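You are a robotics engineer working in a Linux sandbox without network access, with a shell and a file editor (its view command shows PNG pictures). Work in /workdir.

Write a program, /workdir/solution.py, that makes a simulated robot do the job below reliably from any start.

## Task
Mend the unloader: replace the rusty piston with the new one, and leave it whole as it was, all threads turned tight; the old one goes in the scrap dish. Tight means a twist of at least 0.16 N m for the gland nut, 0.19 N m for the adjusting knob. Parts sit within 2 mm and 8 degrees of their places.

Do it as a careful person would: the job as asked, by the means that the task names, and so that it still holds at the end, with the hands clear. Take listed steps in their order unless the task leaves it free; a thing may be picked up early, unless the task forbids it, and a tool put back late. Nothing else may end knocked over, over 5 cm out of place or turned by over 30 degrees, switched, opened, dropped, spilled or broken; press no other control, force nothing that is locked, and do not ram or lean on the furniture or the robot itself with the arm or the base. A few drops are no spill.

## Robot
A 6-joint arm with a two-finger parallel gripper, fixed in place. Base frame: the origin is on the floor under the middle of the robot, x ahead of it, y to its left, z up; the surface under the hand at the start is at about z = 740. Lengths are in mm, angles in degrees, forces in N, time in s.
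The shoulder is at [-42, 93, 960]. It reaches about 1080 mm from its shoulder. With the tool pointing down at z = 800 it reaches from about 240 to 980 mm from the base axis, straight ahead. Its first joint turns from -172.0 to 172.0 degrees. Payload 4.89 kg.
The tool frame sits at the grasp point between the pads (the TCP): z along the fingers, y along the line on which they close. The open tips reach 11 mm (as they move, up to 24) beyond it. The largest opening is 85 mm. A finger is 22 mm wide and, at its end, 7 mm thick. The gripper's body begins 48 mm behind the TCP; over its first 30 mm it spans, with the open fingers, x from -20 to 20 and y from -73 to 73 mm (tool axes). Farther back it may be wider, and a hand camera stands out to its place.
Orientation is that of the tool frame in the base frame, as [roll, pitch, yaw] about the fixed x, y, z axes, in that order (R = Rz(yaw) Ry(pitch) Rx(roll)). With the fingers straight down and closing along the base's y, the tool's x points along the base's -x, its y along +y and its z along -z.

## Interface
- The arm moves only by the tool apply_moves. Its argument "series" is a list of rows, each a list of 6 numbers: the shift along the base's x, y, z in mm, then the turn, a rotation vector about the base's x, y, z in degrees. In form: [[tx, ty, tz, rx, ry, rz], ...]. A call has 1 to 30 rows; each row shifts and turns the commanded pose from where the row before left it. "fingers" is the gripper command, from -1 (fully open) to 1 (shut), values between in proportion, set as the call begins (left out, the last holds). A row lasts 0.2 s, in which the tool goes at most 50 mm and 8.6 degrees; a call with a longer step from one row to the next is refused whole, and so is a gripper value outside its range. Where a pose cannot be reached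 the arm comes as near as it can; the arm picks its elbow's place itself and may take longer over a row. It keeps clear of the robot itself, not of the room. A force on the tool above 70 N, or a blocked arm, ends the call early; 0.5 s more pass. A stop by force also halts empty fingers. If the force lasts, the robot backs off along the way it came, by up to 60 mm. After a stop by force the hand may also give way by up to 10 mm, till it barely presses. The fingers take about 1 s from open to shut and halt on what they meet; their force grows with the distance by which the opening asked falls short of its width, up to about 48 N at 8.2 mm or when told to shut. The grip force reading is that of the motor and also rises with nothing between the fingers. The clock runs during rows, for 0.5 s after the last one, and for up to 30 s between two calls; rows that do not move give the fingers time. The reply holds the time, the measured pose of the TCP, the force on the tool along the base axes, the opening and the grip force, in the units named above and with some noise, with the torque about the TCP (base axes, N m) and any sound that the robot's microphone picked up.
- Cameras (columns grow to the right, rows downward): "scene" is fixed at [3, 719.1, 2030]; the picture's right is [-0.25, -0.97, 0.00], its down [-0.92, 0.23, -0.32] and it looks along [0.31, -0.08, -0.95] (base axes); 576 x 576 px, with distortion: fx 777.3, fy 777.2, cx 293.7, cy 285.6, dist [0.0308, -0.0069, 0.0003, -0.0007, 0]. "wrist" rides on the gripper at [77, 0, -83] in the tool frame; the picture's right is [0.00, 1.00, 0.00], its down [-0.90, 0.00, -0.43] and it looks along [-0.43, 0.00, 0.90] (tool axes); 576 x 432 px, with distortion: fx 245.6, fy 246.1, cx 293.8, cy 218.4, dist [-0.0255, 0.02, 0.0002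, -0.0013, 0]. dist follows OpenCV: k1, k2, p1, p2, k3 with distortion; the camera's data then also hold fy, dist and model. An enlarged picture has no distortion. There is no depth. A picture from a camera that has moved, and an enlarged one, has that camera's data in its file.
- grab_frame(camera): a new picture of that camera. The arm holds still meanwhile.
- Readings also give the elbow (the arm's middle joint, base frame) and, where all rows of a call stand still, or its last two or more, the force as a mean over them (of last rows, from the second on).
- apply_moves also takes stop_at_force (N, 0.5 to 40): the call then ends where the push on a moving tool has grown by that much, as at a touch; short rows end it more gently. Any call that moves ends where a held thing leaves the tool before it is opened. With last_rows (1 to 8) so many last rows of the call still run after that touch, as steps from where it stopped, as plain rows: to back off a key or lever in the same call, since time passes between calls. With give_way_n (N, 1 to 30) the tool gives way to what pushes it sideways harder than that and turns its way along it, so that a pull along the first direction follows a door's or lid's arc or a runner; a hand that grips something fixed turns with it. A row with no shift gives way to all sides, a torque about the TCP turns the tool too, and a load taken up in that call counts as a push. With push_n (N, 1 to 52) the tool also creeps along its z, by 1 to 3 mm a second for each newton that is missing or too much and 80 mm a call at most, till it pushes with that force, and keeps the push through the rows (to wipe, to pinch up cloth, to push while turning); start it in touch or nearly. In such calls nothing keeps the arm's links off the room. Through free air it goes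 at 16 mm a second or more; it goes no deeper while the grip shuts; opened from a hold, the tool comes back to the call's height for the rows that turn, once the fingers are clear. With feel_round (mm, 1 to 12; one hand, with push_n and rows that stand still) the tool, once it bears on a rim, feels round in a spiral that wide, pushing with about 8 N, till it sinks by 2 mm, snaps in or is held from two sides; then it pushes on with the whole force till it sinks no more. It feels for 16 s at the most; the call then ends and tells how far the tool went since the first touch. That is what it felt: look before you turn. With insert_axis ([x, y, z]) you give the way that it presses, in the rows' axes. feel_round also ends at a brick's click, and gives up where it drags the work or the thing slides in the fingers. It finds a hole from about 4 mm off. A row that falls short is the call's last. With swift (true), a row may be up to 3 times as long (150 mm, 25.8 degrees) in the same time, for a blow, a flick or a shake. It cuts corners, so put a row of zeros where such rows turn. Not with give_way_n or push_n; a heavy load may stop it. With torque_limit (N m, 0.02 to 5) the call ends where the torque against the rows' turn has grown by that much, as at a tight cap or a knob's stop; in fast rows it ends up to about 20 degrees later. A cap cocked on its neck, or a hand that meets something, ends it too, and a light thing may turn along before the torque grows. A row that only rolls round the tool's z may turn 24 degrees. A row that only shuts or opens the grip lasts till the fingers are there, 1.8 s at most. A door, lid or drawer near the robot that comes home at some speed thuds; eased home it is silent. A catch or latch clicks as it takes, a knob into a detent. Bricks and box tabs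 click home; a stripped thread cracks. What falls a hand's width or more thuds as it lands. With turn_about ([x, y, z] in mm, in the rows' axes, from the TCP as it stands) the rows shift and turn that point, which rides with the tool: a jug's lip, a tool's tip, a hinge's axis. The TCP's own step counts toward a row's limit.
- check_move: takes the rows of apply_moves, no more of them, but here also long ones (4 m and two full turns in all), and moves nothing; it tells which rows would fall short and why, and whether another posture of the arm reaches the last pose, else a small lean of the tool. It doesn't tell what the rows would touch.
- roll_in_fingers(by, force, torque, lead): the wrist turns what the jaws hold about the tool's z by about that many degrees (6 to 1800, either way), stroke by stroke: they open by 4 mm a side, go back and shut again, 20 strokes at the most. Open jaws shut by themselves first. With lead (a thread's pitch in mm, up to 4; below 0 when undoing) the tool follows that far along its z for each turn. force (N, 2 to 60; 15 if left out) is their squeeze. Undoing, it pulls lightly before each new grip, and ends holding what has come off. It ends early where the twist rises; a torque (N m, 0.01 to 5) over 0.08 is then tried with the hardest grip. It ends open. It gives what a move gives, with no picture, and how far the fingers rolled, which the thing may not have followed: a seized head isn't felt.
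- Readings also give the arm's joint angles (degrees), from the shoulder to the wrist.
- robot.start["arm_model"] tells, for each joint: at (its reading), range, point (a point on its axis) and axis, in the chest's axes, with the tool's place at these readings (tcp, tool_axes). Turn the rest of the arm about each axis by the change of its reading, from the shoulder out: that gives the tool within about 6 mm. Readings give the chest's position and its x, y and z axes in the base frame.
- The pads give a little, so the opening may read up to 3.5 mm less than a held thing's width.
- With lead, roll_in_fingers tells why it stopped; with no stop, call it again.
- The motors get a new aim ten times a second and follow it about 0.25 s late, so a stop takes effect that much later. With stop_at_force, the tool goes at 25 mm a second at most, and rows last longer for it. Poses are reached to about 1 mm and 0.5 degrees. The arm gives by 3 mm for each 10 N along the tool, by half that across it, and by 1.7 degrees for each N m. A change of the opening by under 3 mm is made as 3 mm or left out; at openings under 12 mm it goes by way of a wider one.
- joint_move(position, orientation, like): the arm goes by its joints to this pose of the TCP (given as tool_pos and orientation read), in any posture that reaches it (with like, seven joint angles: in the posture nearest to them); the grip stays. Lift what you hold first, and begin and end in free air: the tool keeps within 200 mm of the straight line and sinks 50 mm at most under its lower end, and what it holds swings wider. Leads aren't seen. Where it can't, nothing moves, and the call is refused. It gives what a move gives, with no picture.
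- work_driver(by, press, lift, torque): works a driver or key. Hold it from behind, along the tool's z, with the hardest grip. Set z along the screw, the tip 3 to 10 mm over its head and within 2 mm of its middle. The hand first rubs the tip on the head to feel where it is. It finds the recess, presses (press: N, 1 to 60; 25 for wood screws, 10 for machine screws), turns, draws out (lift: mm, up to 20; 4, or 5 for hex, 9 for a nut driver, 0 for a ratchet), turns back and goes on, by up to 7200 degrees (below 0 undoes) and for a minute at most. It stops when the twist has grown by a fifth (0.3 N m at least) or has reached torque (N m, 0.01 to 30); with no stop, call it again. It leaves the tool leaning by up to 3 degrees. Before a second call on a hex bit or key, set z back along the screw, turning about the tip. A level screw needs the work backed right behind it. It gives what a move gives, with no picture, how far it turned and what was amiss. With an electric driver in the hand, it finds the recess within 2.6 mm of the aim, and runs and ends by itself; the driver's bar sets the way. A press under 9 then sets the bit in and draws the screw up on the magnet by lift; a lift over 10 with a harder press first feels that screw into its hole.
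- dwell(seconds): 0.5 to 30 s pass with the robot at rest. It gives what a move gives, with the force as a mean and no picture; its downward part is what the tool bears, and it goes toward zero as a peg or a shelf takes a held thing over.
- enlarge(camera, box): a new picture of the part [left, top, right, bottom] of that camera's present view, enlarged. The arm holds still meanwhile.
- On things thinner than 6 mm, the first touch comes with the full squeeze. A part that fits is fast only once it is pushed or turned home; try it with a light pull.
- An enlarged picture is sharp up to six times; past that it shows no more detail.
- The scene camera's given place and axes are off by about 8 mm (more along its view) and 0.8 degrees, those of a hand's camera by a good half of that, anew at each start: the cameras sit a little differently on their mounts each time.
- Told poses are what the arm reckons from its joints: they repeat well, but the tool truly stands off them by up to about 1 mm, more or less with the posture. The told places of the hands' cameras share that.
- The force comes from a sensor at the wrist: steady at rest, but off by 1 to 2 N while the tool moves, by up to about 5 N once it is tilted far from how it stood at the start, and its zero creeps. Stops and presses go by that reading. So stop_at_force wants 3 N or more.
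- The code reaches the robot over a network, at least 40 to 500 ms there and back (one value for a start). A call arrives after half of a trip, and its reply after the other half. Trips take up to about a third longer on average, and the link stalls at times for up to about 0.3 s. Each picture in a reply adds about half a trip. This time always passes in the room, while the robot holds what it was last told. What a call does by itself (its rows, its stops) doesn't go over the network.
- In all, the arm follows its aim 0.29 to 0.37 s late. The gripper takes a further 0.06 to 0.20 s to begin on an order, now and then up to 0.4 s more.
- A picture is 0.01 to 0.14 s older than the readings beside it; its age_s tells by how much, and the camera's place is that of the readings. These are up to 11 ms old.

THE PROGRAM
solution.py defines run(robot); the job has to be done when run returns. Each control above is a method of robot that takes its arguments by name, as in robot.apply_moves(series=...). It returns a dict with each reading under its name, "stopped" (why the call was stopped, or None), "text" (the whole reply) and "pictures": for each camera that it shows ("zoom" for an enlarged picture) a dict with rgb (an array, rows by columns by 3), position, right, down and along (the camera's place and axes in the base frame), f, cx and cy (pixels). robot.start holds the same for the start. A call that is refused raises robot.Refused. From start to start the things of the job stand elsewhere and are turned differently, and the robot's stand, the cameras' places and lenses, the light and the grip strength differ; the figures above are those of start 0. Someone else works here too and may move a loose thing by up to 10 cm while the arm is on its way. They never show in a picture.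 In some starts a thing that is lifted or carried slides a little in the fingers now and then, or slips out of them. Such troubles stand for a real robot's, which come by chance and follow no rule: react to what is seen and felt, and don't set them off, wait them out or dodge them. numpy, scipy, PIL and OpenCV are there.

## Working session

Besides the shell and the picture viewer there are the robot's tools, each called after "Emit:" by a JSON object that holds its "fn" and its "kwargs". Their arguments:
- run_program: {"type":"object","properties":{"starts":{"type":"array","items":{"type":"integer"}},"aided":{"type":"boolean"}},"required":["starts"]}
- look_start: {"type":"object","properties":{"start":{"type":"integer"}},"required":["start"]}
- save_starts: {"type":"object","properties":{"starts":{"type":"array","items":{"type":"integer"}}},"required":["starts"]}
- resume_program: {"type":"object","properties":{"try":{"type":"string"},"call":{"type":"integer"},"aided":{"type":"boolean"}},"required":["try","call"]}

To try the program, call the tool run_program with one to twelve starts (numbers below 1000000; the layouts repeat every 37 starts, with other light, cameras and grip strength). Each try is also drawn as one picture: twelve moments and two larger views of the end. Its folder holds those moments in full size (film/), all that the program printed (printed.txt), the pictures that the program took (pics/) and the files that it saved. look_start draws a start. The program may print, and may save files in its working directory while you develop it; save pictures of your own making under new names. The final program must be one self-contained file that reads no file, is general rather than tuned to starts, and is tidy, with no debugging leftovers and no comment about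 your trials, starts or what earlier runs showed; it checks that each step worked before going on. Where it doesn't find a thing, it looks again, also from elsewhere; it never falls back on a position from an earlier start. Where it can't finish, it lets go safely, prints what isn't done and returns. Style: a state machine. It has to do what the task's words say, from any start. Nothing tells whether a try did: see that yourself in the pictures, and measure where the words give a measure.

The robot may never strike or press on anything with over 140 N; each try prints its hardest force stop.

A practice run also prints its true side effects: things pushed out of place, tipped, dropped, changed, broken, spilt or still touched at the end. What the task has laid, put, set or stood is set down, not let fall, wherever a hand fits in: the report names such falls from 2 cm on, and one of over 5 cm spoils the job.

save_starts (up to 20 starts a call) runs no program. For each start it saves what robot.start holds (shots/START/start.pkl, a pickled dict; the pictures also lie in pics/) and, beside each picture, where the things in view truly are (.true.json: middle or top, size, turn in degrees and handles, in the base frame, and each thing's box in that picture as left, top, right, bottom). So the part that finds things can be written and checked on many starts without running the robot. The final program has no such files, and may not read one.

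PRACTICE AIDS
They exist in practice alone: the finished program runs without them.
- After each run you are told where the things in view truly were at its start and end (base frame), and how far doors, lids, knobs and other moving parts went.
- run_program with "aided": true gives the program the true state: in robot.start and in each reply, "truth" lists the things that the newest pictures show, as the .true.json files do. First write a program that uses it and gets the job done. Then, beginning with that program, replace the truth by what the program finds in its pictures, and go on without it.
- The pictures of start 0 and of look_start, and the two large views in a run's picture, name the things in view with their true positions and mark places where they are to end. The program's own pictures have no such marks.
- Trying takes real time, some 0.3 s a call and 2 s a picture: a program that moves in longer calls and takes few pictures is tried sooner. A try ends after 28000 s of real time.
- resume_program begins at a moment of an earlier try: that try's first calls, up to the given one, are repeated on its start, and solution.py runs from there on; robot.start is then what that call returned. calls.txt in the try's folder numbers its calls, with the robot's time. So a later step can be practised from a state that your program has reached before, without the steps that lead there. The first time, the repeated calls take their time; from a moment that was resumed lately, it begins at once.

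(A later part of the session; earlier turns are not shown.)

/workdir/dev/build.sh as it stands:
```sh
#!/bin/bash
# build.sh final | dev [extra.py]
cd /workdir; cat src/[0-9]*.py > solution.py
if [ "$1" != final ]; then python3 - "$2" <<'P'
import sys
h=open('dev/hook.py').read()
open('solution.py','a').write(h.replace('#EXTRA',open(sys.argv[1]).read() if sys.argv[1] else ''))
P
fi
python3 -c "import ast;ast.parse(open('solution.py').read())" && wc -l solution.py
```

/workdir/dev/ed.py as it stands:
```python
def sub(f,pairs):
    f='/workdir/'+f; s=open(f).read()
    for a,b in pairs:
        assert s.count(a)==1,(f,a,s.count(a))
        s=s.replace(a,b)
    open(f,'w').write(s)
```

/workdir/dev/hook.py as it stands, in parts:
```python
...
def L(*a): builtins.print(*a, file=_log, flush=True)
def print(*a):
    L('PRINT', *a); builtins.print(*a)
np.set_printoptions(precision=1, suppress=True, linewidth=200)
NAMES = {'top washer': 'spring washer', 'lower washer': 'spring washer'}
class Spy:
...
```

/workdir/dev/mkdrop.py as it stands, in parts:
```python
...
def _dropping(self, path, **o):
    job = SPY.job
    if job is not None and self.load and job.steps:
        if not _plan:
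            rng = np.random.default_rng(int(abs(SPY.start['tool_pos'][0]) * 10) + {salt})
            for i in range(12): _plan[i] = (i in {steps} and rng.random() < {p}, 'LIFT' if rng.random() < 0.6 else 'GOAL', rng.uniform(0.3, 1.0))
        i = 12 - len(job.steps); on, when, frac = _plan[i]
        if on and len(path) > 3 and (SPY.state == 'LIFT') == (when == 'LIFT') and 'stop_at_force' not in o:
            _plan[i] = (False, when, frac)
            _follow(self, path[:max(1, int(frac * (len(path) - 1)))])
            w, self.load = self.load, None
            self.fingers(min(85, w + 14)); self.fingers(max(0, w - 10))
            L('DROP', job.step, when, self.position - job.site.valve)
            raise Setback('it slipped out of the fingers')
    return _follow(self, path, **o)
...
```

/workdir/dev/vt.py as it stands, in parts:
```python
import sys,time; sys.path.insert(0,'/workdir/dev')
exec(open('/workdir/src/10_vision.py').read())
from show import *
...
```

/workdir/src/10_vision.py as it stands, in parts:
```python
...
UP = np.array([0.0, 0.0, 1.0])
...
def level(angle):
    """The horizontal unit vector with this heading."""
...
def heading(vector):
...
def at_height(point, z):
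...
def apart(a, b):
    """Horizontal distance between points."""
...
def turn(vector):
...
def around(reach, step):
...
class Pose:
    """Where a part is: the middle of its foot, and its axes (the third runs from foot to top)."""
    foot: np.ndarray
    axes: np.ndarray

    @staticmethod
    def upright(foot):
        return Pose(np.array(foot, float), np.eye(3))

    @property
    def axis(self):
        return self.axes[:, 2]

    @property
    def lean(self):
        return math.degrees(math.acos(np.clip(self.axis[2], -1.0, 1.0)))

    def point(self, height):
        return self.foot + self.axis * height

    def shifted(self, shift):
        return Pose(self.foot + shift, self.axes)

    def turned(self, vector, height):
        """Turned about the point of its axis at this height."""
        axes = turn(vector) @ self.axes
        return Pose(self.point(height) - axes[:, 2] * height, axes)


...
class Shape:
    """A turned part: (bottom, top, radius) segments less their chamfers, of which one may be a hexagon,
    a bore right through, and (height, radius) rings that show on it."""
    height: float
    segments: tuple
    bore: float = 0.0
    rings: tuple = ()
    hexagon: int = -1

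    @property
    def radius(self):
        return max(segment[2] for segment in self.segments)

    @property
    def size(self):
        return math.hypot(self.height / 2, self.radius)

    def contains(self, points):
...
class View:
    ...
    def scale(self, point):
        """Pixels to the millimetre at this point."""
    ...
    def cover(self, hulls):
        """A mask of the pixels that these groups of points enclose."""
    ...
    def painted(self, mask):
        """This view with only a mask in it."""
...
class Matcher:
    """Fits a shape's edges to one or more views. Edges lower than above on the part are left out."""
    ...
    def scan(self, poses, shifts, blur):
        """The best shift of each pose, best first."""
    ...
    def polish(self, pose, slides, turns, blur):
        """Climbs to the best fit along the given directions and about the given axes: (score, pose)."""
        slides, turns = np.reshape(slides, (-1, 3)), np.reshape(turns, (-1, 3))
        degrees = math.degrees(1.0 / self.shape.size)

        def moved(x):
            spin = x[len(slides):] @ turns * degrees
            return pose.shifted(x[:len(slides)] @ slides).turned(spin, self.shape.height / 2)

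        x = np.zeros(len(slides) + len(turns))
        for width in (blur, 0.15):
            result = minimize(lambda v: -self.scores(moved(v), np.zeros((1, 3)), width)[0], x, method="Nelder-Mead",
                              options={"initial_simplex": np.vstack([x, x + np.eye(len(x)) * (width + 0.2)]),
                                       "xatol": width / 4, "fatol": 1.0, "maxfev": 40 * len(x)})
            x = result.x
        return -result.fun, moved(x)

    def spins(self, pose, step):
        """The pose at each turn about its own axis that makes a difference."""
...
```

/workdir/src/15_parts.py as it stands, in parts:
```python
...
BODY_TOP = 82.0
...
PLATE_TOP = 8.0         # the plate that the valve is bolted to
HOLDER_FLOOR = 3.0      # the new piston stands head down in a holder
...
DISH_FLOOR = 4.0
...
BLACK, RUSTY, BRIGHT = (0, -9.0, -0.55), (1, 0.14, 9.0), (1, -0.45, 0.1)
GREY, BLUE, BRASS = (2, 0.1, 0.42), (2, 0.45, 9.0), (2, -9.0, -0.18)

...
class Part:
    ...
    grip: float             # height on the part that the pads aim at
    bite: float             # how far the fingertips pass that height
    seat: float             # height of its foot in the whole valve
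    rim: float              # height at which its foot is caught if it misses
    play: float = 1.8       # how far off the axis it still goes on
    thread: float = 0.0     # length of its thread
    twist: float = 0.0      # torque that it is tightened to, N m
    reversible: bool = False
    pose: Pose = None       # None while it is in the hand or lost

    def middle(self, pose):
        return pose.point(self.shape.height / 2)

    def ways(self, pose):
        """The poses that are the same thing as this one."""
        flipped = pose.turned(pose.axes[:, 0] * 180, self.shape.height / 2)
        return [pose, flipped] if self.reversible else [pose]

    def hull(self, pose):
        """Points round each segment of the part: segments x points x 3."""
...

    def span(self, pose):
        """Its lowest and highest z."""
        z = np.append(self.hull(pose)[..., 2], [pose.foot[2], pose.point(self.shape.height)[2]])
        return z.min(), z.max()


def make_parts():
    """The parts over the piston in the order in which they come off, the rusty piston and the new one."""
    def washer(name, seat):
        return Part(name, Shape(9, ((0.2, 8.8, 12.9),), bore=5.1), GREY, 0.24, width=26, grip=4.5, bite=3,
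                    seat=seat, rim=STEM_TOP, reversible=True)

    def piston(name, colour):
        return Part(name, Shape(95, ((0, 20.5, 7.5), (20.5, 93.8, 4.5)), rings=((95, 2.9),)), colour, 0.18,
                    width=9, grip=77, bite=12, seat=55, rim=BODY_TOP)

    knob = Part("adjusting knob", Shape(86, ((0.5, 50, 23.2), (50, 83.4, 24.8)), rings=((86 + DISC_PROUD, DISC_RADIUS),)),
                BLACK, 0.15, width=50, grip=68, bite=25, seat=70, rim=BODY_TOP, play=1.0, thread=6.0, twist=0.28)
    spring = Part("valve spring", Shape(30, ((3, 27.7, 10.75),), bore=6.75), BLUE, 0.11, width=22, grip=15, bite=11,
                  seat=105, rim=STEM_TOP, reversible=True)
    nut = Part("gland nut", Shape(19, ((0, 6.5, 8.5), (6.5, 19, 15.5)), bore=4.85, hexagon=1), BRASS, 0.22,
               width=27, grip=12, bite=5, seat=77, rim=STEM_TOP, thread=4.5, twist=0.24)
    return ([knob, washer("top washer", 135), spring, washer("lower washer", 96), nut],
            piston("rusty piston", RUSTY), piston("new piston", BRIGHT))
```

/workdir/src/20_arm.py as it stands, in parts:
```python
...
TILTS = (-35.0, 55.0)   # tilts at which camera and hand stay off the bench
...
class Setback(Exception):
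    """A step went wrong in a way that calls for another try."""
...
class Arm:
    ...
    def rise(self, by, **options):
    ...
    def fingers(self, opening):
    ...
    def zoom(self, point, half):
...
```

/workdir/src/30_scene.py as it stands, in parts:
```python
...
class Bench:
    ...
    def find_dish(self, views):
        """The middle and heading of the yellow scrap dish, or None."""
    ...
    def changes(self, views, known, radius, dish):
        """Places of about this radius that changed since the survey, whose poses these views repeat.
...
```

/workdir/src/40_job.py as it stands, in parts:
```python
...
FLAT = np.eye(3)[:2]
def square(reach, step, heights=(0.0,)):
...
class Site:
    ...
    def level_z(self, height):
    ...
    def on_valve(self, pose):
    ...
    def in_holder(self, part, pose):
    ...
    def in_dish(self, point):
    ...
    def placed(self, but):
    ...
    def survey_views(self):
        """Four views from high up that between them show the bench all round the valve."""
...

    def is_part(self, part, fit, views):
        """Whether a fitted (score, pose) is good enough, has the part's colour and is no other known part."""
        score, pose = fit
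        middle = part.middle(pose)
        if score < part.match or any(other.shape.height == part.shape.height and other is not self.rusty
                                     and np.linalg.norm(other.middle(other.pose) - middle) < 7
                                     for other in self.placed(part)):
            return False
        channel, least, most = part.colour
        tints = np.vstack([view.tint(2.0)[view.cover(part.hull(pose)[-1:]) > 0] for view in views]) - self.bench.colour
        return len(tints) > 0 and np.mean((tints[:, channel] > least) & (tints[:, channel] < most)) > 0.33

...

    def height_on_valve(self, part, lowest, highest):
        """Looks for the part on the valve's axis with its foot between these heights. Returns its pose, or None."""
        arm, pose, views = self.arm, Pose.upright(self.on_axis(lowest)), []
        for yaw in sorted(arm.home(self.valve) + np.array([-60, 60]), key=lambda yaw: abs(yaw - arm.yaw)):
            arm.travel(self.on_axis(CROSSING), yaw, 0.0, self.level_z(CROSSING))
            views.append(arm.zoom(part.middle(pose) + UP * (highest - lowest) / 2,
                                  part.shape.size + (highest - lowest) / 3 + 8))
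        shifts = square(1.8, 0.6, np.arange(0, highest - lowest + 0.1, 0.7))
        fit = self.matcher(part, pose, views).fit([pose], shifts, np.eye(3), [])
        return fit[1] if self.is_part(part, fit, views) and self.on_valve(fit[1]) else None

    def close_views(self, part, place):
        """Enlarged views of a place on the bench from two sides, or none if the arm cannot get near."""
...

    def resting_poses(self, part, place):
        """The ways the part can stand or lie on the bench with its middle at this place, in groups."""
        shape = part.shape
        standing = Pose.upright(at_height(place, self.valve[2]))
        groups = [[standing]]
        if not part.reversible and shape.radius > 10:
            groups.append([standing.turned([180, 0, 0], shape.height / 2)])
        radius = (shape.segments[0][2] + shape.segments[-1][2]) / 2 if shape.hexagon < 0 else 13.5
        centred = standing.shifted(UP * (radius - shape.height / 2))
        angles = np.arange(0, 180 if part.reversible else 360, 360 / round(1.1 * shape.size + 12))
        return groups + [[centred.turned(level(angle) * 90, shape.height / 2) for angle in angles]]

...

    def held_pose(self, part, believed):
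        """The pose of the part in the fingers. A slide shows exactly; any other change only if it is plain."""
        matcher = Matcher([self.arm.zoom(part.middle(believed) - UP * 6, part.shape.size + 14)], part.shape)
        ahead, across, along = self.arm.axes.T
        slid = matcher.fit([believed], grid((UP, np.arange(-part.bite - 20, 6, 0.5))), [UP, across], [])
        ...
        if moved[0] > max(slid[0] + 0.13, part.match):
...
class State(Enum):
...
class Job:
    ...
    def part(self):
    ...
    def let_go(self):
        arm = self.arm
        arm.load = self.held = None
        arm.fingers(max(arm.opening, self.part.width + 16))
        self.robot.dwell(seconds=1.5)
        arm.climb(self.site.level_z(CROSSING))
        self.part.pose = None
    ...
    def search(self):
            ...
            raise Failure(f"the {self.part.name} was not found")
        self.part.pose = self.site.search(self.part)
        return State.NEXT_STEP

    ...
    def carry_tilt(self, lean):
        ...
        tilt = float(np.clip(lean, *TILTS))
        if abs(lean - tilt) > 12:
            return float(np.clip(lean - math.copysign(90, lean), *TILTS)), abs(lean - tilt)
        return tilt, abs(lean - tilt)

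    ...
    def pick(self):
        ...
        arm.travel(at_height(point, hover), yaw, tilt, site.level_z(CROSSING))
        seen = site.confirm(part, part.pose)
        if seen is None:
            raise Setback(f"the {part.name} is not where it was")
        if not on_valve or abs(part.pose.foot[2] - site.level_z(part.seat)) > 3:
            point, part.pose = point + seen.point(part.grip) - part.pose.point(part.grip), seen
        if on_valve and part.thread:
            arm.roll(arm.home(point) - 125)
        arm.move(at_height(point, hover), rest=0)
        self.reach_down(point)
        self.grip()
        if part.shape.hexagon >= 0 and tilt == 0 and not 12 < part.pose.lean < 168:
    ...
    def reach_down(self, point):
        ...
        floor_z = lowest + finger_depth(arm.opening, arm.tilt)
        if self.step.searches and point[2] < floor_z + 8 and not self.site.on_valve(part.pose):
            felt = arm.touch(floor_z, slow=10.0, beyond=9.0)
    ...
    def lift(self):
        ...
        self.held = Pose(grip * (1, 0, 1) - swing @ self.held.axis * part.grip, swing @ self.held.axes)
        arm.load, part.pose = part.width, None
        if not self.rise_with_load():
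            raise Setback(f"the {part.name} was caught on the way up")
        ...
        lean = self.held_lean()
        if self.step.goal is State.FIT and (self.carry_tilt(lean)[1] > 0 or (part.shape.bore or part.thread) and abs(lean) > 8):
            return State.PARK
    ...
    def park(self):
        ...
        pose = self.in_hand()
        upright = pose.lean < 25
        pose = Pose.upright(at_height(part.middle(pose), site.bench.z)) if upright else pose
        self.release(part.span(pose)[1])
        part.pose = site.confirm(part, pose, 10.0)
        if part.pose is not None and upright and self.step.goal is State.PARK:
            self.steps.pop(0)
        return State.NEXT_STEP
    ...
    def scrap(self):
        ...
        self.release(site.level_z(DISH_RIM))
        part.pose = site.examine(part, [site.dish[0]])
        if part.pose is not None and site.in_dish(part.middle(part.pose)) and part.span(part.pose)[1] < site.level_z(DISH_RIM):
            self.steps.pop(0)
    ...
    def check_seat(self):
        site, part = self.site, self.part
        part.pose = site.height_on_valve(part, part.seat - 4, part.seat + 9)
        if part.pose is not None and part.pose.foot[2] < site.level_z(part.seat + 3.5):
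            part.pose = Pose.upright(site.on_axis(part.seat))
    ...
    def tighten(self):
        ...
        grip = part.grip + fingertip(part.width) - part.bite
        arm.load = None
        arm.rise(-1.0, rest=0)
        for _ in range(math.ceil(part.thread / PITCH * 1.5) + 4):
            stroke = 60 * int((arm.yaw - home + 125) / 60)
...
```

View /tmp/m.png

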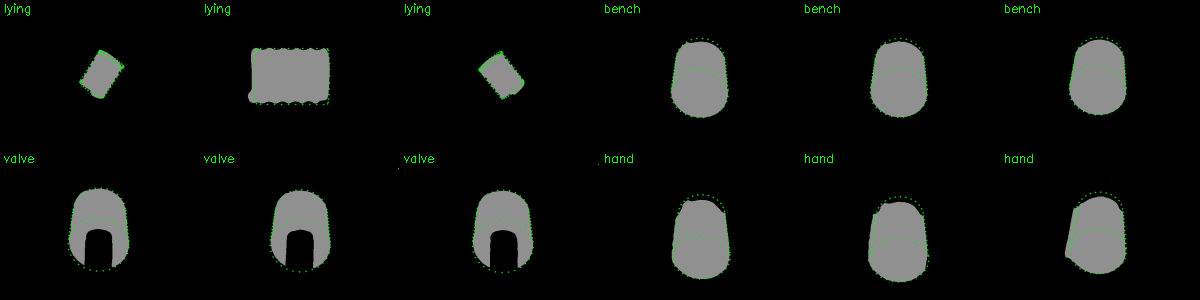

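```bash
cd /workdir && python3 - <<'P'
exec(open('dev/ed.py').read())
sub('src/10_vision.py',[
("    a bore right through, and (height, radius) rings that show on it.\"\"\"","    a bore right through, and (height, radius) rings that show on it. A coil fills its outline only roughly.\"\"\""),
("    hexagon: int = -1\n","    hexagon: int = -1\n    coil: bool = False\n"),
("for width in (blur, 0.15):","for width in (blur, 0.6 if self.shape.coil else 0.15):"),
])
sub('src/15_parts.py',[
("Shape(30, ((3, 27.7, 10.75),), bore=6.75), BLUE, 0.11, width=22, grip=15, bite=11,\n                  seat=105","Shape(30, ((1.8, 28.4, 10.6),), coil=True), BLUE, 0.16, width=22, grip=15, bite=11,\n                  seat=105"),
("((0, 6.5, 8.5), (6.5, 19, 15.5))","((0, 5.6, 7.4), (5.6, 19, 15.5))"),
("GREY, BLUE, BRASS = (2, 0.1, 0.42),","GREY, BLUE, BRASS = (2, -0.12, 0.42),"),
("    pose: Pose = None       # None while it is in the hand or lost\n","    pose: Pose = None       # None while it is in the hand or lost\n    trail: tuple = ()       # places to look first if it is lost\n    found: bool = False     # its pose comes from a search and is not sure yet\n"),
('''    def span(self, pose):''','''    @property
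    def steady_lean(self):
        """The lean up to which it comes to stand when it is let go."""
        return 0.6 * math.degrees(math.atan2(self.shape.segments[0][2], self.shape.height / 2))

    def span(self, pose):'''),
])
s=open('src/40_job.py').read()
a=s.index('    def is_part('); b=s.index('    def height_on_valve(')
s=s[:a]+'''    def coloured(self, part, view):
        """A mask of the pixels that have the part's colour."""
        channel, least, most = part.colour
        tint = view.tint(1.5)[..., channel] - self.bench.colour[channel]
        return ((tint > least) & (tint < most)).astype(np.uint8)

    def is_part(self, part, fit, views, strict=1.0):
        """Whether a fitted (score, pose) is good enough, has the part's colour and is no other known part."""
        score, pose = fit
        twins = [other for other in self.placed(part) if other.shape == part.shape and other.colour == part.colour]
        if score < strict * part.match or any(np.linalg.norm(twin.middle(twin.pose) - part.middle(pose)) < 7 for twin in twins):
            return False
        inside = np.concatenate([self.coloured(part, view)[view.cover(part.hull(pose)[-1:]) > 0] for view in views])
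        return inside.sum() > 0.33 * len(inside)

    def matcher(self, part, pose, views, free=False):
        """A matcher for the part near this pose. A coil goes by the outline of its colour, and a piston's head
        is left out where the valve or the holder hides it."""
        if part.shape.coil:
            discs = [cv2.getStructuringElement(cv2.MORPH_ELLIPSE, (int(5 * view.scale(pose.foot)) | 1,) * 2) for view in views]
            views = [view.painted(cv2.morphologyEx(self.coloured(part, view), cv2.MORPH_CLOSE, disc))
                     for view, disc in zip(views, discs)]
        sunk = self.in_holder(part, pose) or (self.on_valve(pose) and part in (self.rusty, self.new))
        return Matcher(views, part.shape, 28.0 if sunk and not free else -1.0)

    def confirm(self, part, pose, reach=8.0):
        """Looks for the part close to this pose, or resting there in another way. Returns its pose, or None."""
        views = [self.arm.zoom(part.middle(pose), part.shape.size + reach + 2)]
        matcher = self.matcher(part, pose, views)
        if self.on_valve(pose):
            fit = matcher.fit([pose], square(1.8, 0.6), FLAT, [])
        else:
            fit = matcher.fit([pose], square(reach, 0.7), FLAT, [UP] if 12 < pose.lean < 168 else [])
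            if part.found or fit[0] < 1.2 * part.match:
                other = self.fit_resting(part, part.middle(pose), views)
                fit = other if other[0] > fit[0] + 0.03 else fit
        return fit[1] if self.is_part(part, fit, views) else None

'''+s[b:]
a=s.index('    def resting_poses('); b=s.index('    def held_pose(')
s=s[:a]+'''    def floors(self, part, pose):
        """The heights of what the part may rest on at this pose."""
        if self.in_holder(part, pose):
            return [HOLDER_FLOOR]
        if self.in_dish(part.middle(pose)):
            return [DISH_FLOOR]
        return [0.0, PLATE_TOP] if apart(part.middle(pose), self.valve) < 70 else [0.0]

    def resting_poses(self, part, place):
        """The ways the part can stand or lie on the bench with its middle at this place, in groups."""
        shape = part.shape
        standing = Pose.upright(at_height(place, self.valve[2]))
        groups = [[standing]]
        if not part.reversible and shape.radius > 10:
            groups.append([standing.turned([180, 0, 0], shape.height / 2)])
        angles = np.arange(0, 180 if part.reversible else 360, 360 / round(1.1 * shape.size + 12))
        lying = [standing.turned(level(angle) * part.lying_lean, shape.height / 2) for angle in angles]
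        return groups + [[pose.shifted(UP * (self.valve[2] - part.span(pose)[0])) for pose in lying]]

    def fit_resting(self, part, place, views):
        """The best (score, pose) of the part at rest near a place. Two views also tell its height and slant."""
        blur, stereo = 0.9 + part.shape.size / 45, len(views) > 1
        fits = []
        for poses in self.resting_poses(part, place):
            matcher, lying = self.matcher(part, poses[0], views), len(poses) > 1
            heights = (-4.0, 0.0, 4.0, 8.0) if stereo else self.floors(part, poses[0])
            spun = [spun for pose in poses for spun in matcher.spins(pose, 20)]
            coarse = matcher.scan(spun, square(14 + 0.5 * part.shape.size, 1.3 * blur, heights), blur)[:4]
            if not stereo:
                fits.append(matcher.fit(coarse, square(2.4, 0.8), FLAT, [UP] * lying, blur=0.8, keep=2))
                continue
            fits.append(matcher.fit(coarse, square(2.4, 0.8, around(2, 1)), np.eye(3), np.eye(3)[:3 * lying], blur=0.8, keep=2))
            if lying and part.shape.size > 30:
                pose = fits[-1][1]
                propped = [pose.turned(level(heading(pose.axis) + 90) * sign * angle, end)
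                           for sign, end in ((-1, 0.0), (1, part.shape.height)) for angle in range(8, 48, 8)]
                score, pose = matcher.fit(propped, square(7, 1.4, around(9, 3)), np.eye(3), np.eye(3), blur=1.0, keep=2)
                fits.append((score - 0.03, pose))
        return max(fits, key=lambda fit: fit[0])

    def fit_leaning(self, part, place, views):
        """The best (score, pose) of the part near a place at any slant, as when it leans on something."""
        shape = part.shape
        centred = Pose.upright(at_height(place, self.valve[2] - shape.height / 2))
        matcher, step = self.matcher(part, centred, views, free=True), 900 / (shape.size + 25)
        poses = [centred.turned(level(angle) * lean, shape.height / 2)
                 for lean in np.arange(step / 2, 95 if part.reversible else 180, step)
                 for angle in np.arange(0, 360, step / math.sin(math.radians(lean)))]
        top = BODY_TOP + 25 if apart(place, self.valve) < 60 else shape.size + 22
        coarse = matcher.scan(poses, square(21, 3, np.arange(5.0, top, 3.5)), 2.0)[:8]
        return matcher.fit(coarse, square(3, 1, around(3, 1)), np.eye(3), np.eye(3), blur=1.0)

    def settled(self, part, pose):
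        """A seen pose put down on what is under it, as heights are hard to see from afar."""
        seen = pose
        if abs(pose.lean - part.lying_lean) < 7:
            pose = pose.turned(level(heading(pose.axis) + 90) * (part.lying_lean - pose.lean), part.shape.height / 2)
        elif 10 < pose.lean < 170:
            return pose.shifted(UP * max(0.0, self.valve[2] - part.span(pose)[0]))
        drop = min((self.level_z(floor) - part.span(pose)[0] for floor in self.floors(part, pose)), key=abs)
        return pose.shifted(UP * drop) if drop > -13 else seen

    def examine(self, part, places, thorough=True):
        """Takes a close look at these places in turn. Returns the part's pose, or None."""
        looks = []
        for place in places:
            views = self.close_views(part, place)
            if views:
                looks.append((place, views))
                fit = self.fit_resting(part, place, views)
                if self.is_part(part, fit, views):
                    return self.settled(part, fit[1])
        for place, views in looks[:3] + looks[3:][-1:] if thorough else []:
            fit = self.fit_leaning(part, place, views)
            if self.is_part(part, fit, views, strict=1.3):
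                return self.settled(part, fit[1])
        return None

    def search(self, part):
        """Looks for a lost part: along its trail, and then wherever the bench has changed."""
        for place in part.trail:
            if apart(place, self.valve) < 25:
                pose = self.height_on_valve(part, part.seat - 3, min(part.rim, part.seat + 25) + 2)
            else:
                pose = self.examine(part, [place], thorough=False)
            if pose is not None:
                return pose
        views = self.survey_views()
        self.dish = self.bench.find_dish(views) or self.dish
        known = self.at_survey + [hull for other in self.placed(part) for hull in other.hull(other.pose)]
        places = self.bench.changes(views, known, part.shape.size / 2 + 2, self.dish[0])
        return self.examine(part, places + [self.holder] * (self.holder is not None) + [self.valve])

'''+s[b:]
open('src/40_job.py','w').write(s)
sub('src/40_job.py',[
("        matcher = Matcher([self.arm.zoom(part.middle(believed) - UP * 6, part.shape.size + 14)], part.shape)\n",
 "        view = self.arm.zoom(part.middle(believed) - UP * 6, part.shape.size + 14)\n        matcher = self.matcher(part, believed, [view], free=True)\n"),
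('''        arm.load = self.held = None
        arm.fingers(max(arm.opening, self.part.width + 16))
        self.robot.dwell(seconds=1.5)
''','''        if self.held is not None:
            self.part.trail = (arm.position,) + tuple(p for p in self.part.trail if apart(p, arm.position) > 25)
        arm.load = self.held = None
        arm.fingers(max(arm.opening, self.part.width + 16))
        self.robot.dwell(seconds=2.0)
'''),
('''        self.part.pose = self.site.search(self.part)
''','''        self.part.pose, self.part.found = self.site.search(self.part), True
'''),
('''        if abs(lean - tilt) > 12:
            return float(np.clip(lean - math.copysign(90, lean), *TILTS)), abs(lean - tilt)
''','''        if abs(lean - tilt) > self.part.steady_lean:
            return float(np.clip(lean - math.copysign(90, lean), *TILTS)), abs(lean - tilt) + 15
'''),
('''        seen = site.confirm(part, part.pose)
        if seen is None:
            raise Setback(f"the {part.name} is not where it was")
        if not on_valve or abs(part.pose.foot[2] - site.level_z(part.seat)) > 3:
            point, part.pose = point + seen.point(part.grip) - part.pose.point(part.grip), seen
''','''        seen = site.confirm(part, part.pose)
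        part.trail = (part.middle(part.pose),) * (seen is not None or on_valve)
        if seen is None:
            raise Setback(f"the {part.name} is not where it was")
        if not on_valve:
            planned, part.pose = part.pose, seen
            if max(pose.axis @ planned.axis for pose in part.ways(seen)) < 0.985 or apart(part.middle(seen), part.middle(planned)) > 9:
                return State.PICK
            point = point + part.middle(seen) - part.middle(planned) + (seen.axis * np.sign(seen.axis @ planned.axis) - planned.axis) * (part.grip - part.shape.height / 2)
'''),
("        if self.step.searches and point[2] <","        if part.found and point[2] <"),
("        arm.load, part.pose = part.width, None\n","        arm.load, part.pose, part.found = part.width, None, False\n"),
("(part.shape.bore or part.thread) and abs(lean) > 8):","part is not self.site.new and abs(lean) > 8):"),
('''        upright = pose.lean < 25
''','''        upright = pose.lean < part.steady_lean + 3
'''),
('''        part.pose = site.confirm(part, pose, 10.0)
        if part.pose is not None and upright and self.step.goal is State.PARK:
''','''        part.pose, part.trail = site.confirm(part, pose, 10.0), (part.middle(pose),)
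        if part.pose is not None and part.pose.lean < 12 and self.step.goal is State.PARK:
'''),
('''        part.pose = site.examine(part, [site.dish[0]])
''','''        part.pose, part.trail, part.found = site.examine(part, [site.dish[0]]), (), True
'''),
('''        part.pose = site.height_on_valve(part, part.seat - 4, part.seat + 9)
''','''        part.pose, part.trail = site.height_on_valve(part, part.seat - 4, part.seat + 9), (site.valve,)
'''),
('''        arm.load = None
        arm.rise(-1.0, rest=0)
''','''        arm.load, part.trail = None, (site.valve,)
        arm.rise(-1.0, rest=0)
'''),
])
P
grep -n "def pick" -A38 src/40_job.py | tail -26
```

```text
519-        part.trail = (part.middle(part.pose),) * (seen is not None or on_valve)
520-        if seen is None:
521-            raise Setback(f"the {part.name} is not where it was")
522-        if not on_valve:
523-            planned, part.pose = part.pose, seen
524-            if max(pose.axis @ planned.axis for pose in part.ways(seen)) < 0.985 or apart(part.middle(seen), part.middle(planned)) > 9:
525-                return State.PICK
526-            point = point + part.middle(seen) - part.middle(planned) + (seen.axis * np.sign(seen.axis @ planned.axis) - planned.axis) * (part.grip - part.shape.height / 2)
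527-        if on_valve and part.thread:
528-            arm.roll(arm.home(point) - 125)
529-        arm.move(at_height(point, hover), rest=0)
530-        self.reach_down(point)
531-        self.grip()
532-        if part.shape.hexagon >= 0 and tilt == 0 and not 12 < part.pose.lean < 168:
533-            self.grip_flats()
534-        return State.UNSCREW if on_valve and part.thread else State.LIFT
535-
536-    def reach_down(self, point):
537-        """Lowers the open fingers round the part. For a part that was lost, they feel for the floor if it is near."""
538-        arm, part = self.arm, self.part
539-        lowest = part.span(part.pose)[0]
540-        floor_z = lowest + finger_depth(arm.opening, arm.tilt)
541-        if part.found and point[2] < floor_z + 8 and not self.site.on_valve(part.pose):
542-            felt = arm.touch(floor_z, slow=10.0, beyond=9.0)
543-            shift = arm.position[2] - floor_z if felt else 0.0
544-            if shift < min(10.0, part.span(part.pose)[1] - lowest - 3):
```

```bash
cd /workdir && python3 - <<'P'
exec(open('dev/ed.py').read())
s=open('src/40_job.py').read()
a=s.index('        seen = site.confirm(part, part.pose)\n'); b=s.index('        if on_valve and part.thread:\n            arm.roll')
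s=s[:a]+'''        seen = part.pose if on_valve and part.found else site.confirm(part, part.pose)
        if seen is None:
            raise Setback(f"the {part.name} is not where it was")
        if not on_valve:
            shift = seen.point(part.grip) - part.pose.point(part.grip)
            aligned = max(pose.axis @ part.pose.axis for pose in part.ways(seen)) > 0.985
            point, part.pose = point + shift, seen
            if not aligned or np.linalg.norm(shift) > 10:
                return State.PICK
'''+s[b:]
open('src/40_job.py','w').write(s)
sub('src/40_job.py',[
('''        for place in part.trail:
            if apart(place, self.valve) < 25:
                pose = self.height_on_valve(part, part.seat - 3, min(part.rim, part.seat + 25) + 2)
            else:
                pose = self.examine(part, [place], thorough=False)
            if pose is not None:
                return pose
''','''        pose = self.examine(part, [place for place in part.trail if apart(place, self.valve) > 25], thorough=False)
        pose = pose or self.height_on_valve(part, part.seat - 3, min(part.rim, part.seat + 25) + 2)
        if pose is not None:
            return pose
'''),
("along its trail, and then wherever","along its trail, on the valve, and then wherever"),
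('''        if self.held is not None:
            self.part.trail = (arm.position,) + tuple(p for p in self.part.trail if apart(p, arm.position) > 25)
''','''        self.part.trail = (arm.position,) + tuple(p for p in self.part.trail[:1] if apart(p, arm.position) > 25)
'''),
("        arm.load, part.pose, part.found = part.width, None, False\n","        arm.load, part.pose, part.trail, part.found = part.width, None, (part.middle(part.pose),), False\n"),
("part.pose, part.trail = site.height_on_valve(part, part.seat - 4, part.seat + 9), (site.valve,)","part.pose, part.trail = site.height_on_valve(part, part.seat - 4, part.seat + 9), ()"),
("        arm.load, part.trail = None, (site.valve,)\n","        arm.load, part.trail = None, ()\n"),
])
P
python3 dev/mkdrop.py 2 0.6 1 2 3 4 5 6 7 8 9 10 11; sed -i "s/'LIFT' if rng.random() < 0.6/'LIFT' if rng.random() < (0.6 if i > 5 else 0.2)/" dev/mkdrop.py;  python3 dev/mkdrop.py 2 0.6 1 2 3 4 5 6 7 8 9 10 11; python3 - <<'P'
exec(open('/workdir/dev/ed.py').read())
sub('dev/hook.py',[("    L('PRINT', *a); builtins.print(*a)\n","    L('PRINT', *a)\n    if not a[0].startswith('Setback'): builtins.print(a[0][:90])\n")])
P
bash dev/build.sh dev dev/drop.py
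```

```text
1677 solution.py
```

Emit:
{"fn": "run_program", "kwargs": {"starts": [4,8,9,10,11,12], "aided": true}}

```text
start 4: the program ran to its end; ended at 600 s after 353 calls; force stops 0; side effects: none; picture: runs/021_start4/film.png
truly, at the start (base frame, mm): new piston middle [595.0, -595.0, 790.0], turned 180.0 degrees; adjusting knob middle [730.0, -555.0, 853.0], turned 180.0 degrees; scrap top [560.0, -472.0, 744.0], turned -2.0 degrees
truly, at the end (base frame, mm): new piston middle [595.0, -595.0, 790.0], turned 180.0 degrees; spring washer middle [730.0, -555.0, 841.0], turned -180.0 degrees; valve spring middle [424.0, -608.0, 755.0], turned 117.0 degrees; spring washer middle [662.0, -372.0, 744.0], turned -158.0 degrees; gland nut middle [730.0, -555.0, 827.0], turned -180.0 degrees; adjusting knob middle [734.0, -407.0, 783.0], turned 74.0 degrees; rusty piston middle [730.0, -555.0, 843.0], turned 180.0 degrees; scrap top [560.0, -472.0, 744.0], turned -2.0 degrees; swivel castor middle [386.0, -489.0, 790.0], turned -180.0 degrees; quick coupler middle [297.0, -489.0, 775.0], turned -180.0 degrees; height spacer middle [343.0, -489.0, 764.0], turned -180.0 degrees; quick coupler middle [251.0, -489.0, 775.0], turned 180.0 degrees; yellow nozzle middle [343.0, -441.0, 757.0], turned -180.0 degrees; green nozzle middle [389.0, -441.0, 757.0], turned -180.0 degrees; jet strainer middle [297.0, -441.0, 756.0], turned 180.0 degrees; jet strainer middle [251.0, -441.0, 756.0], turned 180.0 degrees
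truly, parts that move: service kit box right front ear turns from 90 (shut) to 0 (open) degrees: -0 at the start, -0 to -0 on the way, -0 at the end; service kit box right side turns from 90 (shut) to 0 (open) degrees: 0 at the start, 0 to 0 on the way, 0 at the end; service kit box right back ear turns from 90 (shut) to 0 (open) degrees: 0 at the start, 0 to 0 on the way, 0 at the end; service kit box right lid wing turns from 90 (shut) to 0 (open) degrees: 0 at the start, 0 to 0 on the way, 0 at the end; service kit box inner wall turns from 90 (shut) to 0 (open) degrees: 0 at the start, 0 to 0 on the way, 0 at the end; service kit box wall top turns from 90 (shut) to 0 (open) degrees: -0 at the start, -0 to -0 on the way, -0 at the end; service kit box front wall turns from 90 (shut) to 0 (open) degrees: -0 at the start, -0 to -0 on the way, -0 at the end
Cannot go on: too many setbacks.
Not done: park the valve spring; park the lower washer; park the gland nut; scrap the rust

start 8: the program ran to its end; ended at 753 s after 389 calls; force stops 0; side effects: wb leaflet was pushed out of place; picture: runs/021_start8/film.png
truly, at the start (base frame, mm): new piston middle [595.0, -545.0, 790.0], turned 180.0 degrees; adjusting knob middle [730.0, -505.0, 853.0], turned 180.0 degrees; scrap top [534.0, -396.0, 744.0], turned -169.0 degrees
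truly, at the end (base frame, mm): new piston middle [595.0, -545.0, 790.0], turned 180.0 degrees; spring washer middle [730.0, -505.0, 841.0], turned 180.0 degrees; valve spring middle [977.0, -278.0, 755.0], turned -22.0 degrees; spring washer middle [662.0, -333.0, 744.0], turned -164.0 degrees; gland nut middle [730.0, -505.0, 827.0], turned 180.0 degrees; adjusting knob middle [734.0, -357.0, 783.0], turned -46.0 degrees; rusty piston middle [730.0, -505.0, 842.0], turned 180.0 degrees; scrap top [534.0, -396.0, 744.0], turned -169.0 degrees; scrap dish middle [534.0, -396.0, 752.0], turned -169.0 degrees; green nozzle middle [389.0, -391.0, 757.0], turned -180.0 degrees; swivel castor middle [386.0, -439.0, 790.0], turned -180.0 degrees
truly, parts that move: service kit box right front ear turns from 90 (shut) to 0 (open) degrees: -0 at the start, -0 to -0 on the way, -0 at the end; service kit box right side turns from 90 (shut) to 0 (open) degrees: 0 at the start, 0 to 0 on the way, 0 at the end; service kit box right back ear turns from 90 (shut) to 0 (open) degrees: 0 at the start, 0 to 0 on the way, 0 at the end; service kit box right lid wing turns from 90 (shut) to 0 (open) degrees: 0 at the start, 0 to 0 on the way, 0 at the end; service kit box wall top turns from 90 (shut) to 0 (open) degrees: -0 at the start, -0 to -0 on the way, -0 at the end; service kit box inner wall turns from 90 (shut) to 0 (open) degrees: 0 at the start, 0 to 0 on the way, 0 at the end; service kit box front wall turns from 90 (shut) to 0 (open) degrees: -0 at the start, -0 to -0 on the way, -0 at the end
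Cannot go on: too many setbacks.
Not done: park the valve spring; park the lower washer; park the gland nut; scrap the rust

start 9: the program ran to its end; ended at 505 s after 279 calls; force stops 0; side effects: none; picture: runs/021_start9/film.png
truly, at the start (base frame, mm): new piston middle [672.0, 170.0, 790.0], turned -45.0 degrees; adjusting knob middle [548.0, 237.0, 853.0], turned -45.0 degrees; scrap top [743.0, 111.0, 744.0], turned 24.0 degrees; green nozzle middle [709.0, -85.0, 757.0], turned -45.0 degrees; swivel castor middle [745.0, -53.0, 790.0], turned -45.0 degrees; yellow nozzle middle [741.0, -117.0, 757.0], turned -45.0 degrees
truly, at the end (base frame, mm): new piston middle [672.0, 170.0, 790.0], turned -45.0 degrees; spring washer middle [548.0, 237.0, 841.0], turned -45.0 degrees; valve spring middle [476.0, 146.0, 755.0], turned -79.0 degrees; spring washer middle [433.0, 350.0, 744.0], turned -42.0 degrees; gland nut middle [548.0, 237.0, 827.0], turned -45.0 degrees; adjusting knob middle [444.0, 133.0, 783.0], turned -166.0 degrees; rusty piston middle [548.0, 237.0, 842.0], turned -45.0 degrees; scrap top [743.0, 111.0, 744.0], turned 24.0 degrees; scrap dish middle [743.0, 111.0, 752.0], turned 24.0 degrees; swivel castor middle [745.0, -53.0, 790.0], turned -45.0 degrees; green nozzle middle [709.0, -85.0, 757.0], turned -45.0 degrees
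truly, parts that move: service kit box right side turns from 90 (shut) to 0 (open) degrees: 0 at the start, 0 to 0 on the way, 0 at the end; service kit box right back ear turns from 90 (shut) to 0 (open) degrees: 0 at the start, 0 to 0 on the way, 0 at the end
Cannot go on: the valve spring was not found.
Not done: park the valve spring; park the lower washer; park the gland nut; scrap the rust

start 10: the program ran to its end; ended at 811 s after 380 calls; force stops 0; side effects: ul worn was dropped, not set down; picture: runs/021_start10/film.png
truly, at the start (base frame, mm): new piston middle [595.0, -545.0, 790.0], turned 180.0 degrees; adjusting knob middle [730.0, -505.0, 853.0], turned 180.0 degrees; scrap top [637.0, -356.0, 744.0], turned -166.0 degrees; quick coupler middle [251.0, -439.0, 775.0], turned 180.0 degrees; quick coupler middle [297.0, -439.0, 775.0], turned 180.0 degrees; spray bar middle [195.0, -572.0, 777.0], turned 180.0 degrees; jet strainer middle [251.0, -391.0, 756.0], turned 180.0 degrees; jet strainer middle [297.0, -391.0, 756.0], turned 180.0 degrees; swivel castor middle [386.0, -439.0, 790.0], turned 180.0 degrees; height spacer middle [343.0, -439.0, 764.0], turned 180.0 degrees; yellow nozzle middle [343.0, -391.0, 757.0], turned 180.0 degrees; green nozzle middle [389.0, -391.0, 757.0], turned 180.0 degrees; broom leaflet middle [195.0, -754.0, 873.0], turned 180.0 degrees
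truly, at the end (base frame, mm): new piston middle [595.0, -545.0, 790.0], turned 180.0 degrees; spring washer middle [494.0, -525.0, 744.0], turned 167.0 degrees; valve spring middle [503.0, -462.0, 755.0], turned 171.0 degrees; spring washer middle [615.0, -465.0, 744.0], turned -173.0 degrees; gland nut middle [494.0, -393.0, 749.0], turned 168.0 degrees; adjusting knob middle [782.0, -320.0, 783.0], turned 79.0 degrees; rusty piston middle [693.0, -342.0, 761.0], turned -9.0 degrees; scrap top [641.0, -353.0, 744.0], turned -163.0 degrees; scrap dish middle [641.0, -353.0, 752.0], turned -163.0 degrees; swivel castor middle [386.0, -439.0, 790.0], turned 180.0 degrees; green nozzle middle [389.0, -391.0, 757.0], turned 180.0 degrees; yellow nozzle middle [343.0, -391.0, 757.0], turned 180.0 degrees; height spacer middle [343.0, -439.0, 764.0], turned 180.0 degrees; quick coupler middle [297.0, -439.0, 775.0], turned 180.0 degrees; jet strainer middle [251.0, -391.0, 756.0], turned 180.0 degrees
truly, parts that move: service kit box right front ear turns from 90 (shut) to 0 (open) degrees: -0 at the start, -0 to -0 on the way, -0 at the end; service kit box right side turns from 90 (shut) to 0 (open) degrees: 0 at the start, 0 to 0 on the way, 0 at the end
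Cannot go on: the rusty piston was not found.
Not done: scrap the rusty piston; fit the new piston; fit the gland nut; fit the lower was

start 11: the program ran to its end; ended at 2113 s after 866 calls; force stops 3, the hardest at 70 N; side effects: none; picture: runs/021_start11/film.png
truly, at the start (base frame, mm): new piston middle [495.0, 645.0, 790.0], turned -90.0 degrees; adjusting knob middle [455.0, 780.0, 853.0], turned -90.0 degrees; scrap top [367.0, 586.0, 744.0], turned -104.0 degrees; spray bar middle [522.0, 245.0, 777.0], turned -90.0 degrees; broom leaflet middle [704.0, 245.0, 873.0], turned -90.0 degrees; quick coupler middle [389.0, 301.0, 775.0], turned -90.0 degrees; quick coupler middle [389.0, 347.0, 775.0], turned -90.0 degrees; jet strainer middle [341.0, 301.0, 756.0], turned -90.0 degrees; height spacer middle [389.0, 393.0, 764.0], turned -90.0 degrees; swivel castor middle [389.0, 436.0, 790.0], turned -90.0 degrees; jet strainer middle [341.0, 347.0, 756.0], turned -90.0 degrees; yellow nozzle middle [341.0, 393.0, 757.0], turned -90.0 degrees; green nozzle middle [341.0, 439.0, 757.0], turned -90.0 degrees
truly, at the end (base frame, mm): new piston middle [455.0, 780.0, 843.0], turned -85.0 degrees; spring washer middle [472.0, 568.0, 744.0], turned -99.0 degrees; valve spring middle [532.0, 531.0, 755.0], turned -110.0 degrees; spring washer middle [267.0, 688.0, 744.0], turned -88.0 degrees; gland nut middle [269.0, 614.0, 749.0], turned -73.0 degrees; adjusting knob middle [315.0, 748.0, 783.0], turned 169.0 degrees; rusty piston middle [368.0, 584.0, 750.0], turned -8.0 degrees; scrap top [367.0, 586.0, 744.0], turned -104.0 degrees; swivel castor middle [389.0, 436.0, 790.0], turned -90.0 degrees; green nozzle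 middle [341.0, 439.0, 757.0], turned -90.0 degrees; scrap dish middle [367.0, 586.0, 752.0], turned -104.0 degrees; yellow nozzle middle [341.0, 393.0, 757.0], turned -90.0 degrees; height spacer middle [389.0, 393.0, 764.0], turned -90.0 degrees; quick coupler middle [389.0, 347.0, 775.0], turned -90.0 degrees; jet strainer middle [341.0, 347.0, 756.0], turned -90.0 degrees; quick coupler middle [389.0, 301.0, 775.0], turned -90.0 degrees
Cannot go on: the gland nut was not found.
Not done: fit the gland nut; fit the lower washer; fit the valve spring; fit the top washe

start 12: the program ran to its end; ended at 1920 s after 785 calls; force stops 0; side effects: none; picture: runs/021_start12/film.png
truly, at the start (base frame, mm): new piston middle [545.0, -545.0, 790.0], turned 180.0 degrees; adjusting knob middle [680.0, -505.0, 853.0], turned 180.0 degrees; scrap top [508.0, -367.0, 744.0], turned -78.0 degrees
truly, at the end (base frame, mm): new piston middle [545.0, -545.0, 790.0], turned 180.0 degrees; spring washer middle [612.0, -333.0, 744.0], turned -166.0 degrees; valve spring middle [432.0, -538.0, 755.0], turned 172.0 degrees; spring washer middle [779.0, -333.0, 744.0], turned 147.0 degrees; gland nut middle [744.0, -405.0, 749.0], turned 135.0 degrees; adjusting knob middle [684.0, -357.0, 783.0], turned 76.0 degrees; rusty piston middle [680.0, -505.0, 843.0], turned 180.0 degrees; scrap top [508.0, -367.0, 744.0], turned -78.0 degrees; scrap dish middle [508.0, -367.0, 752.0], turned -78.0 degrees; swivel castor middle [336.0, -439.0, 790.0], turned -180.0 degrees; green nozzle middle [339.0, -391.0, 757.0], turned -180.0 degrees; yellow nozzle middle [293.0, -391.0, 757.0], turned -180.0 degrees; height spacer middle [293.0, -439.0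, 764.0], turned -180.0 degrees; quick coupler middle [247.0, -439.0, 775.0], turned -180.0 degrees; jet strainer middle [247.0, -391.0, 756.0], turned 180.0 degrees; quick coupler middle [201.0, -439.0, 775.0], turned 180.0 degrees
truly, parts that move: service kit box right front ear turns from 90 (shut) to 0 (open) degrees: -0 at the start, -0 to -0 on the way, -0 at the end; service kit box right side turns from 90 (shut) to 0 (open) degrees: 0 at the start, 0 to 0 on the way, 0 at the end; service kit box right back ear turns from 90 (shut) to 0 (open) degrees: 0 at the start, 0 to 0 on the way, 0 at the end
Cannot go on: the gland nut was not found.
Not done: park the gland nut; scrap the rusty piston; fit the new piston; fit the gland nu
```

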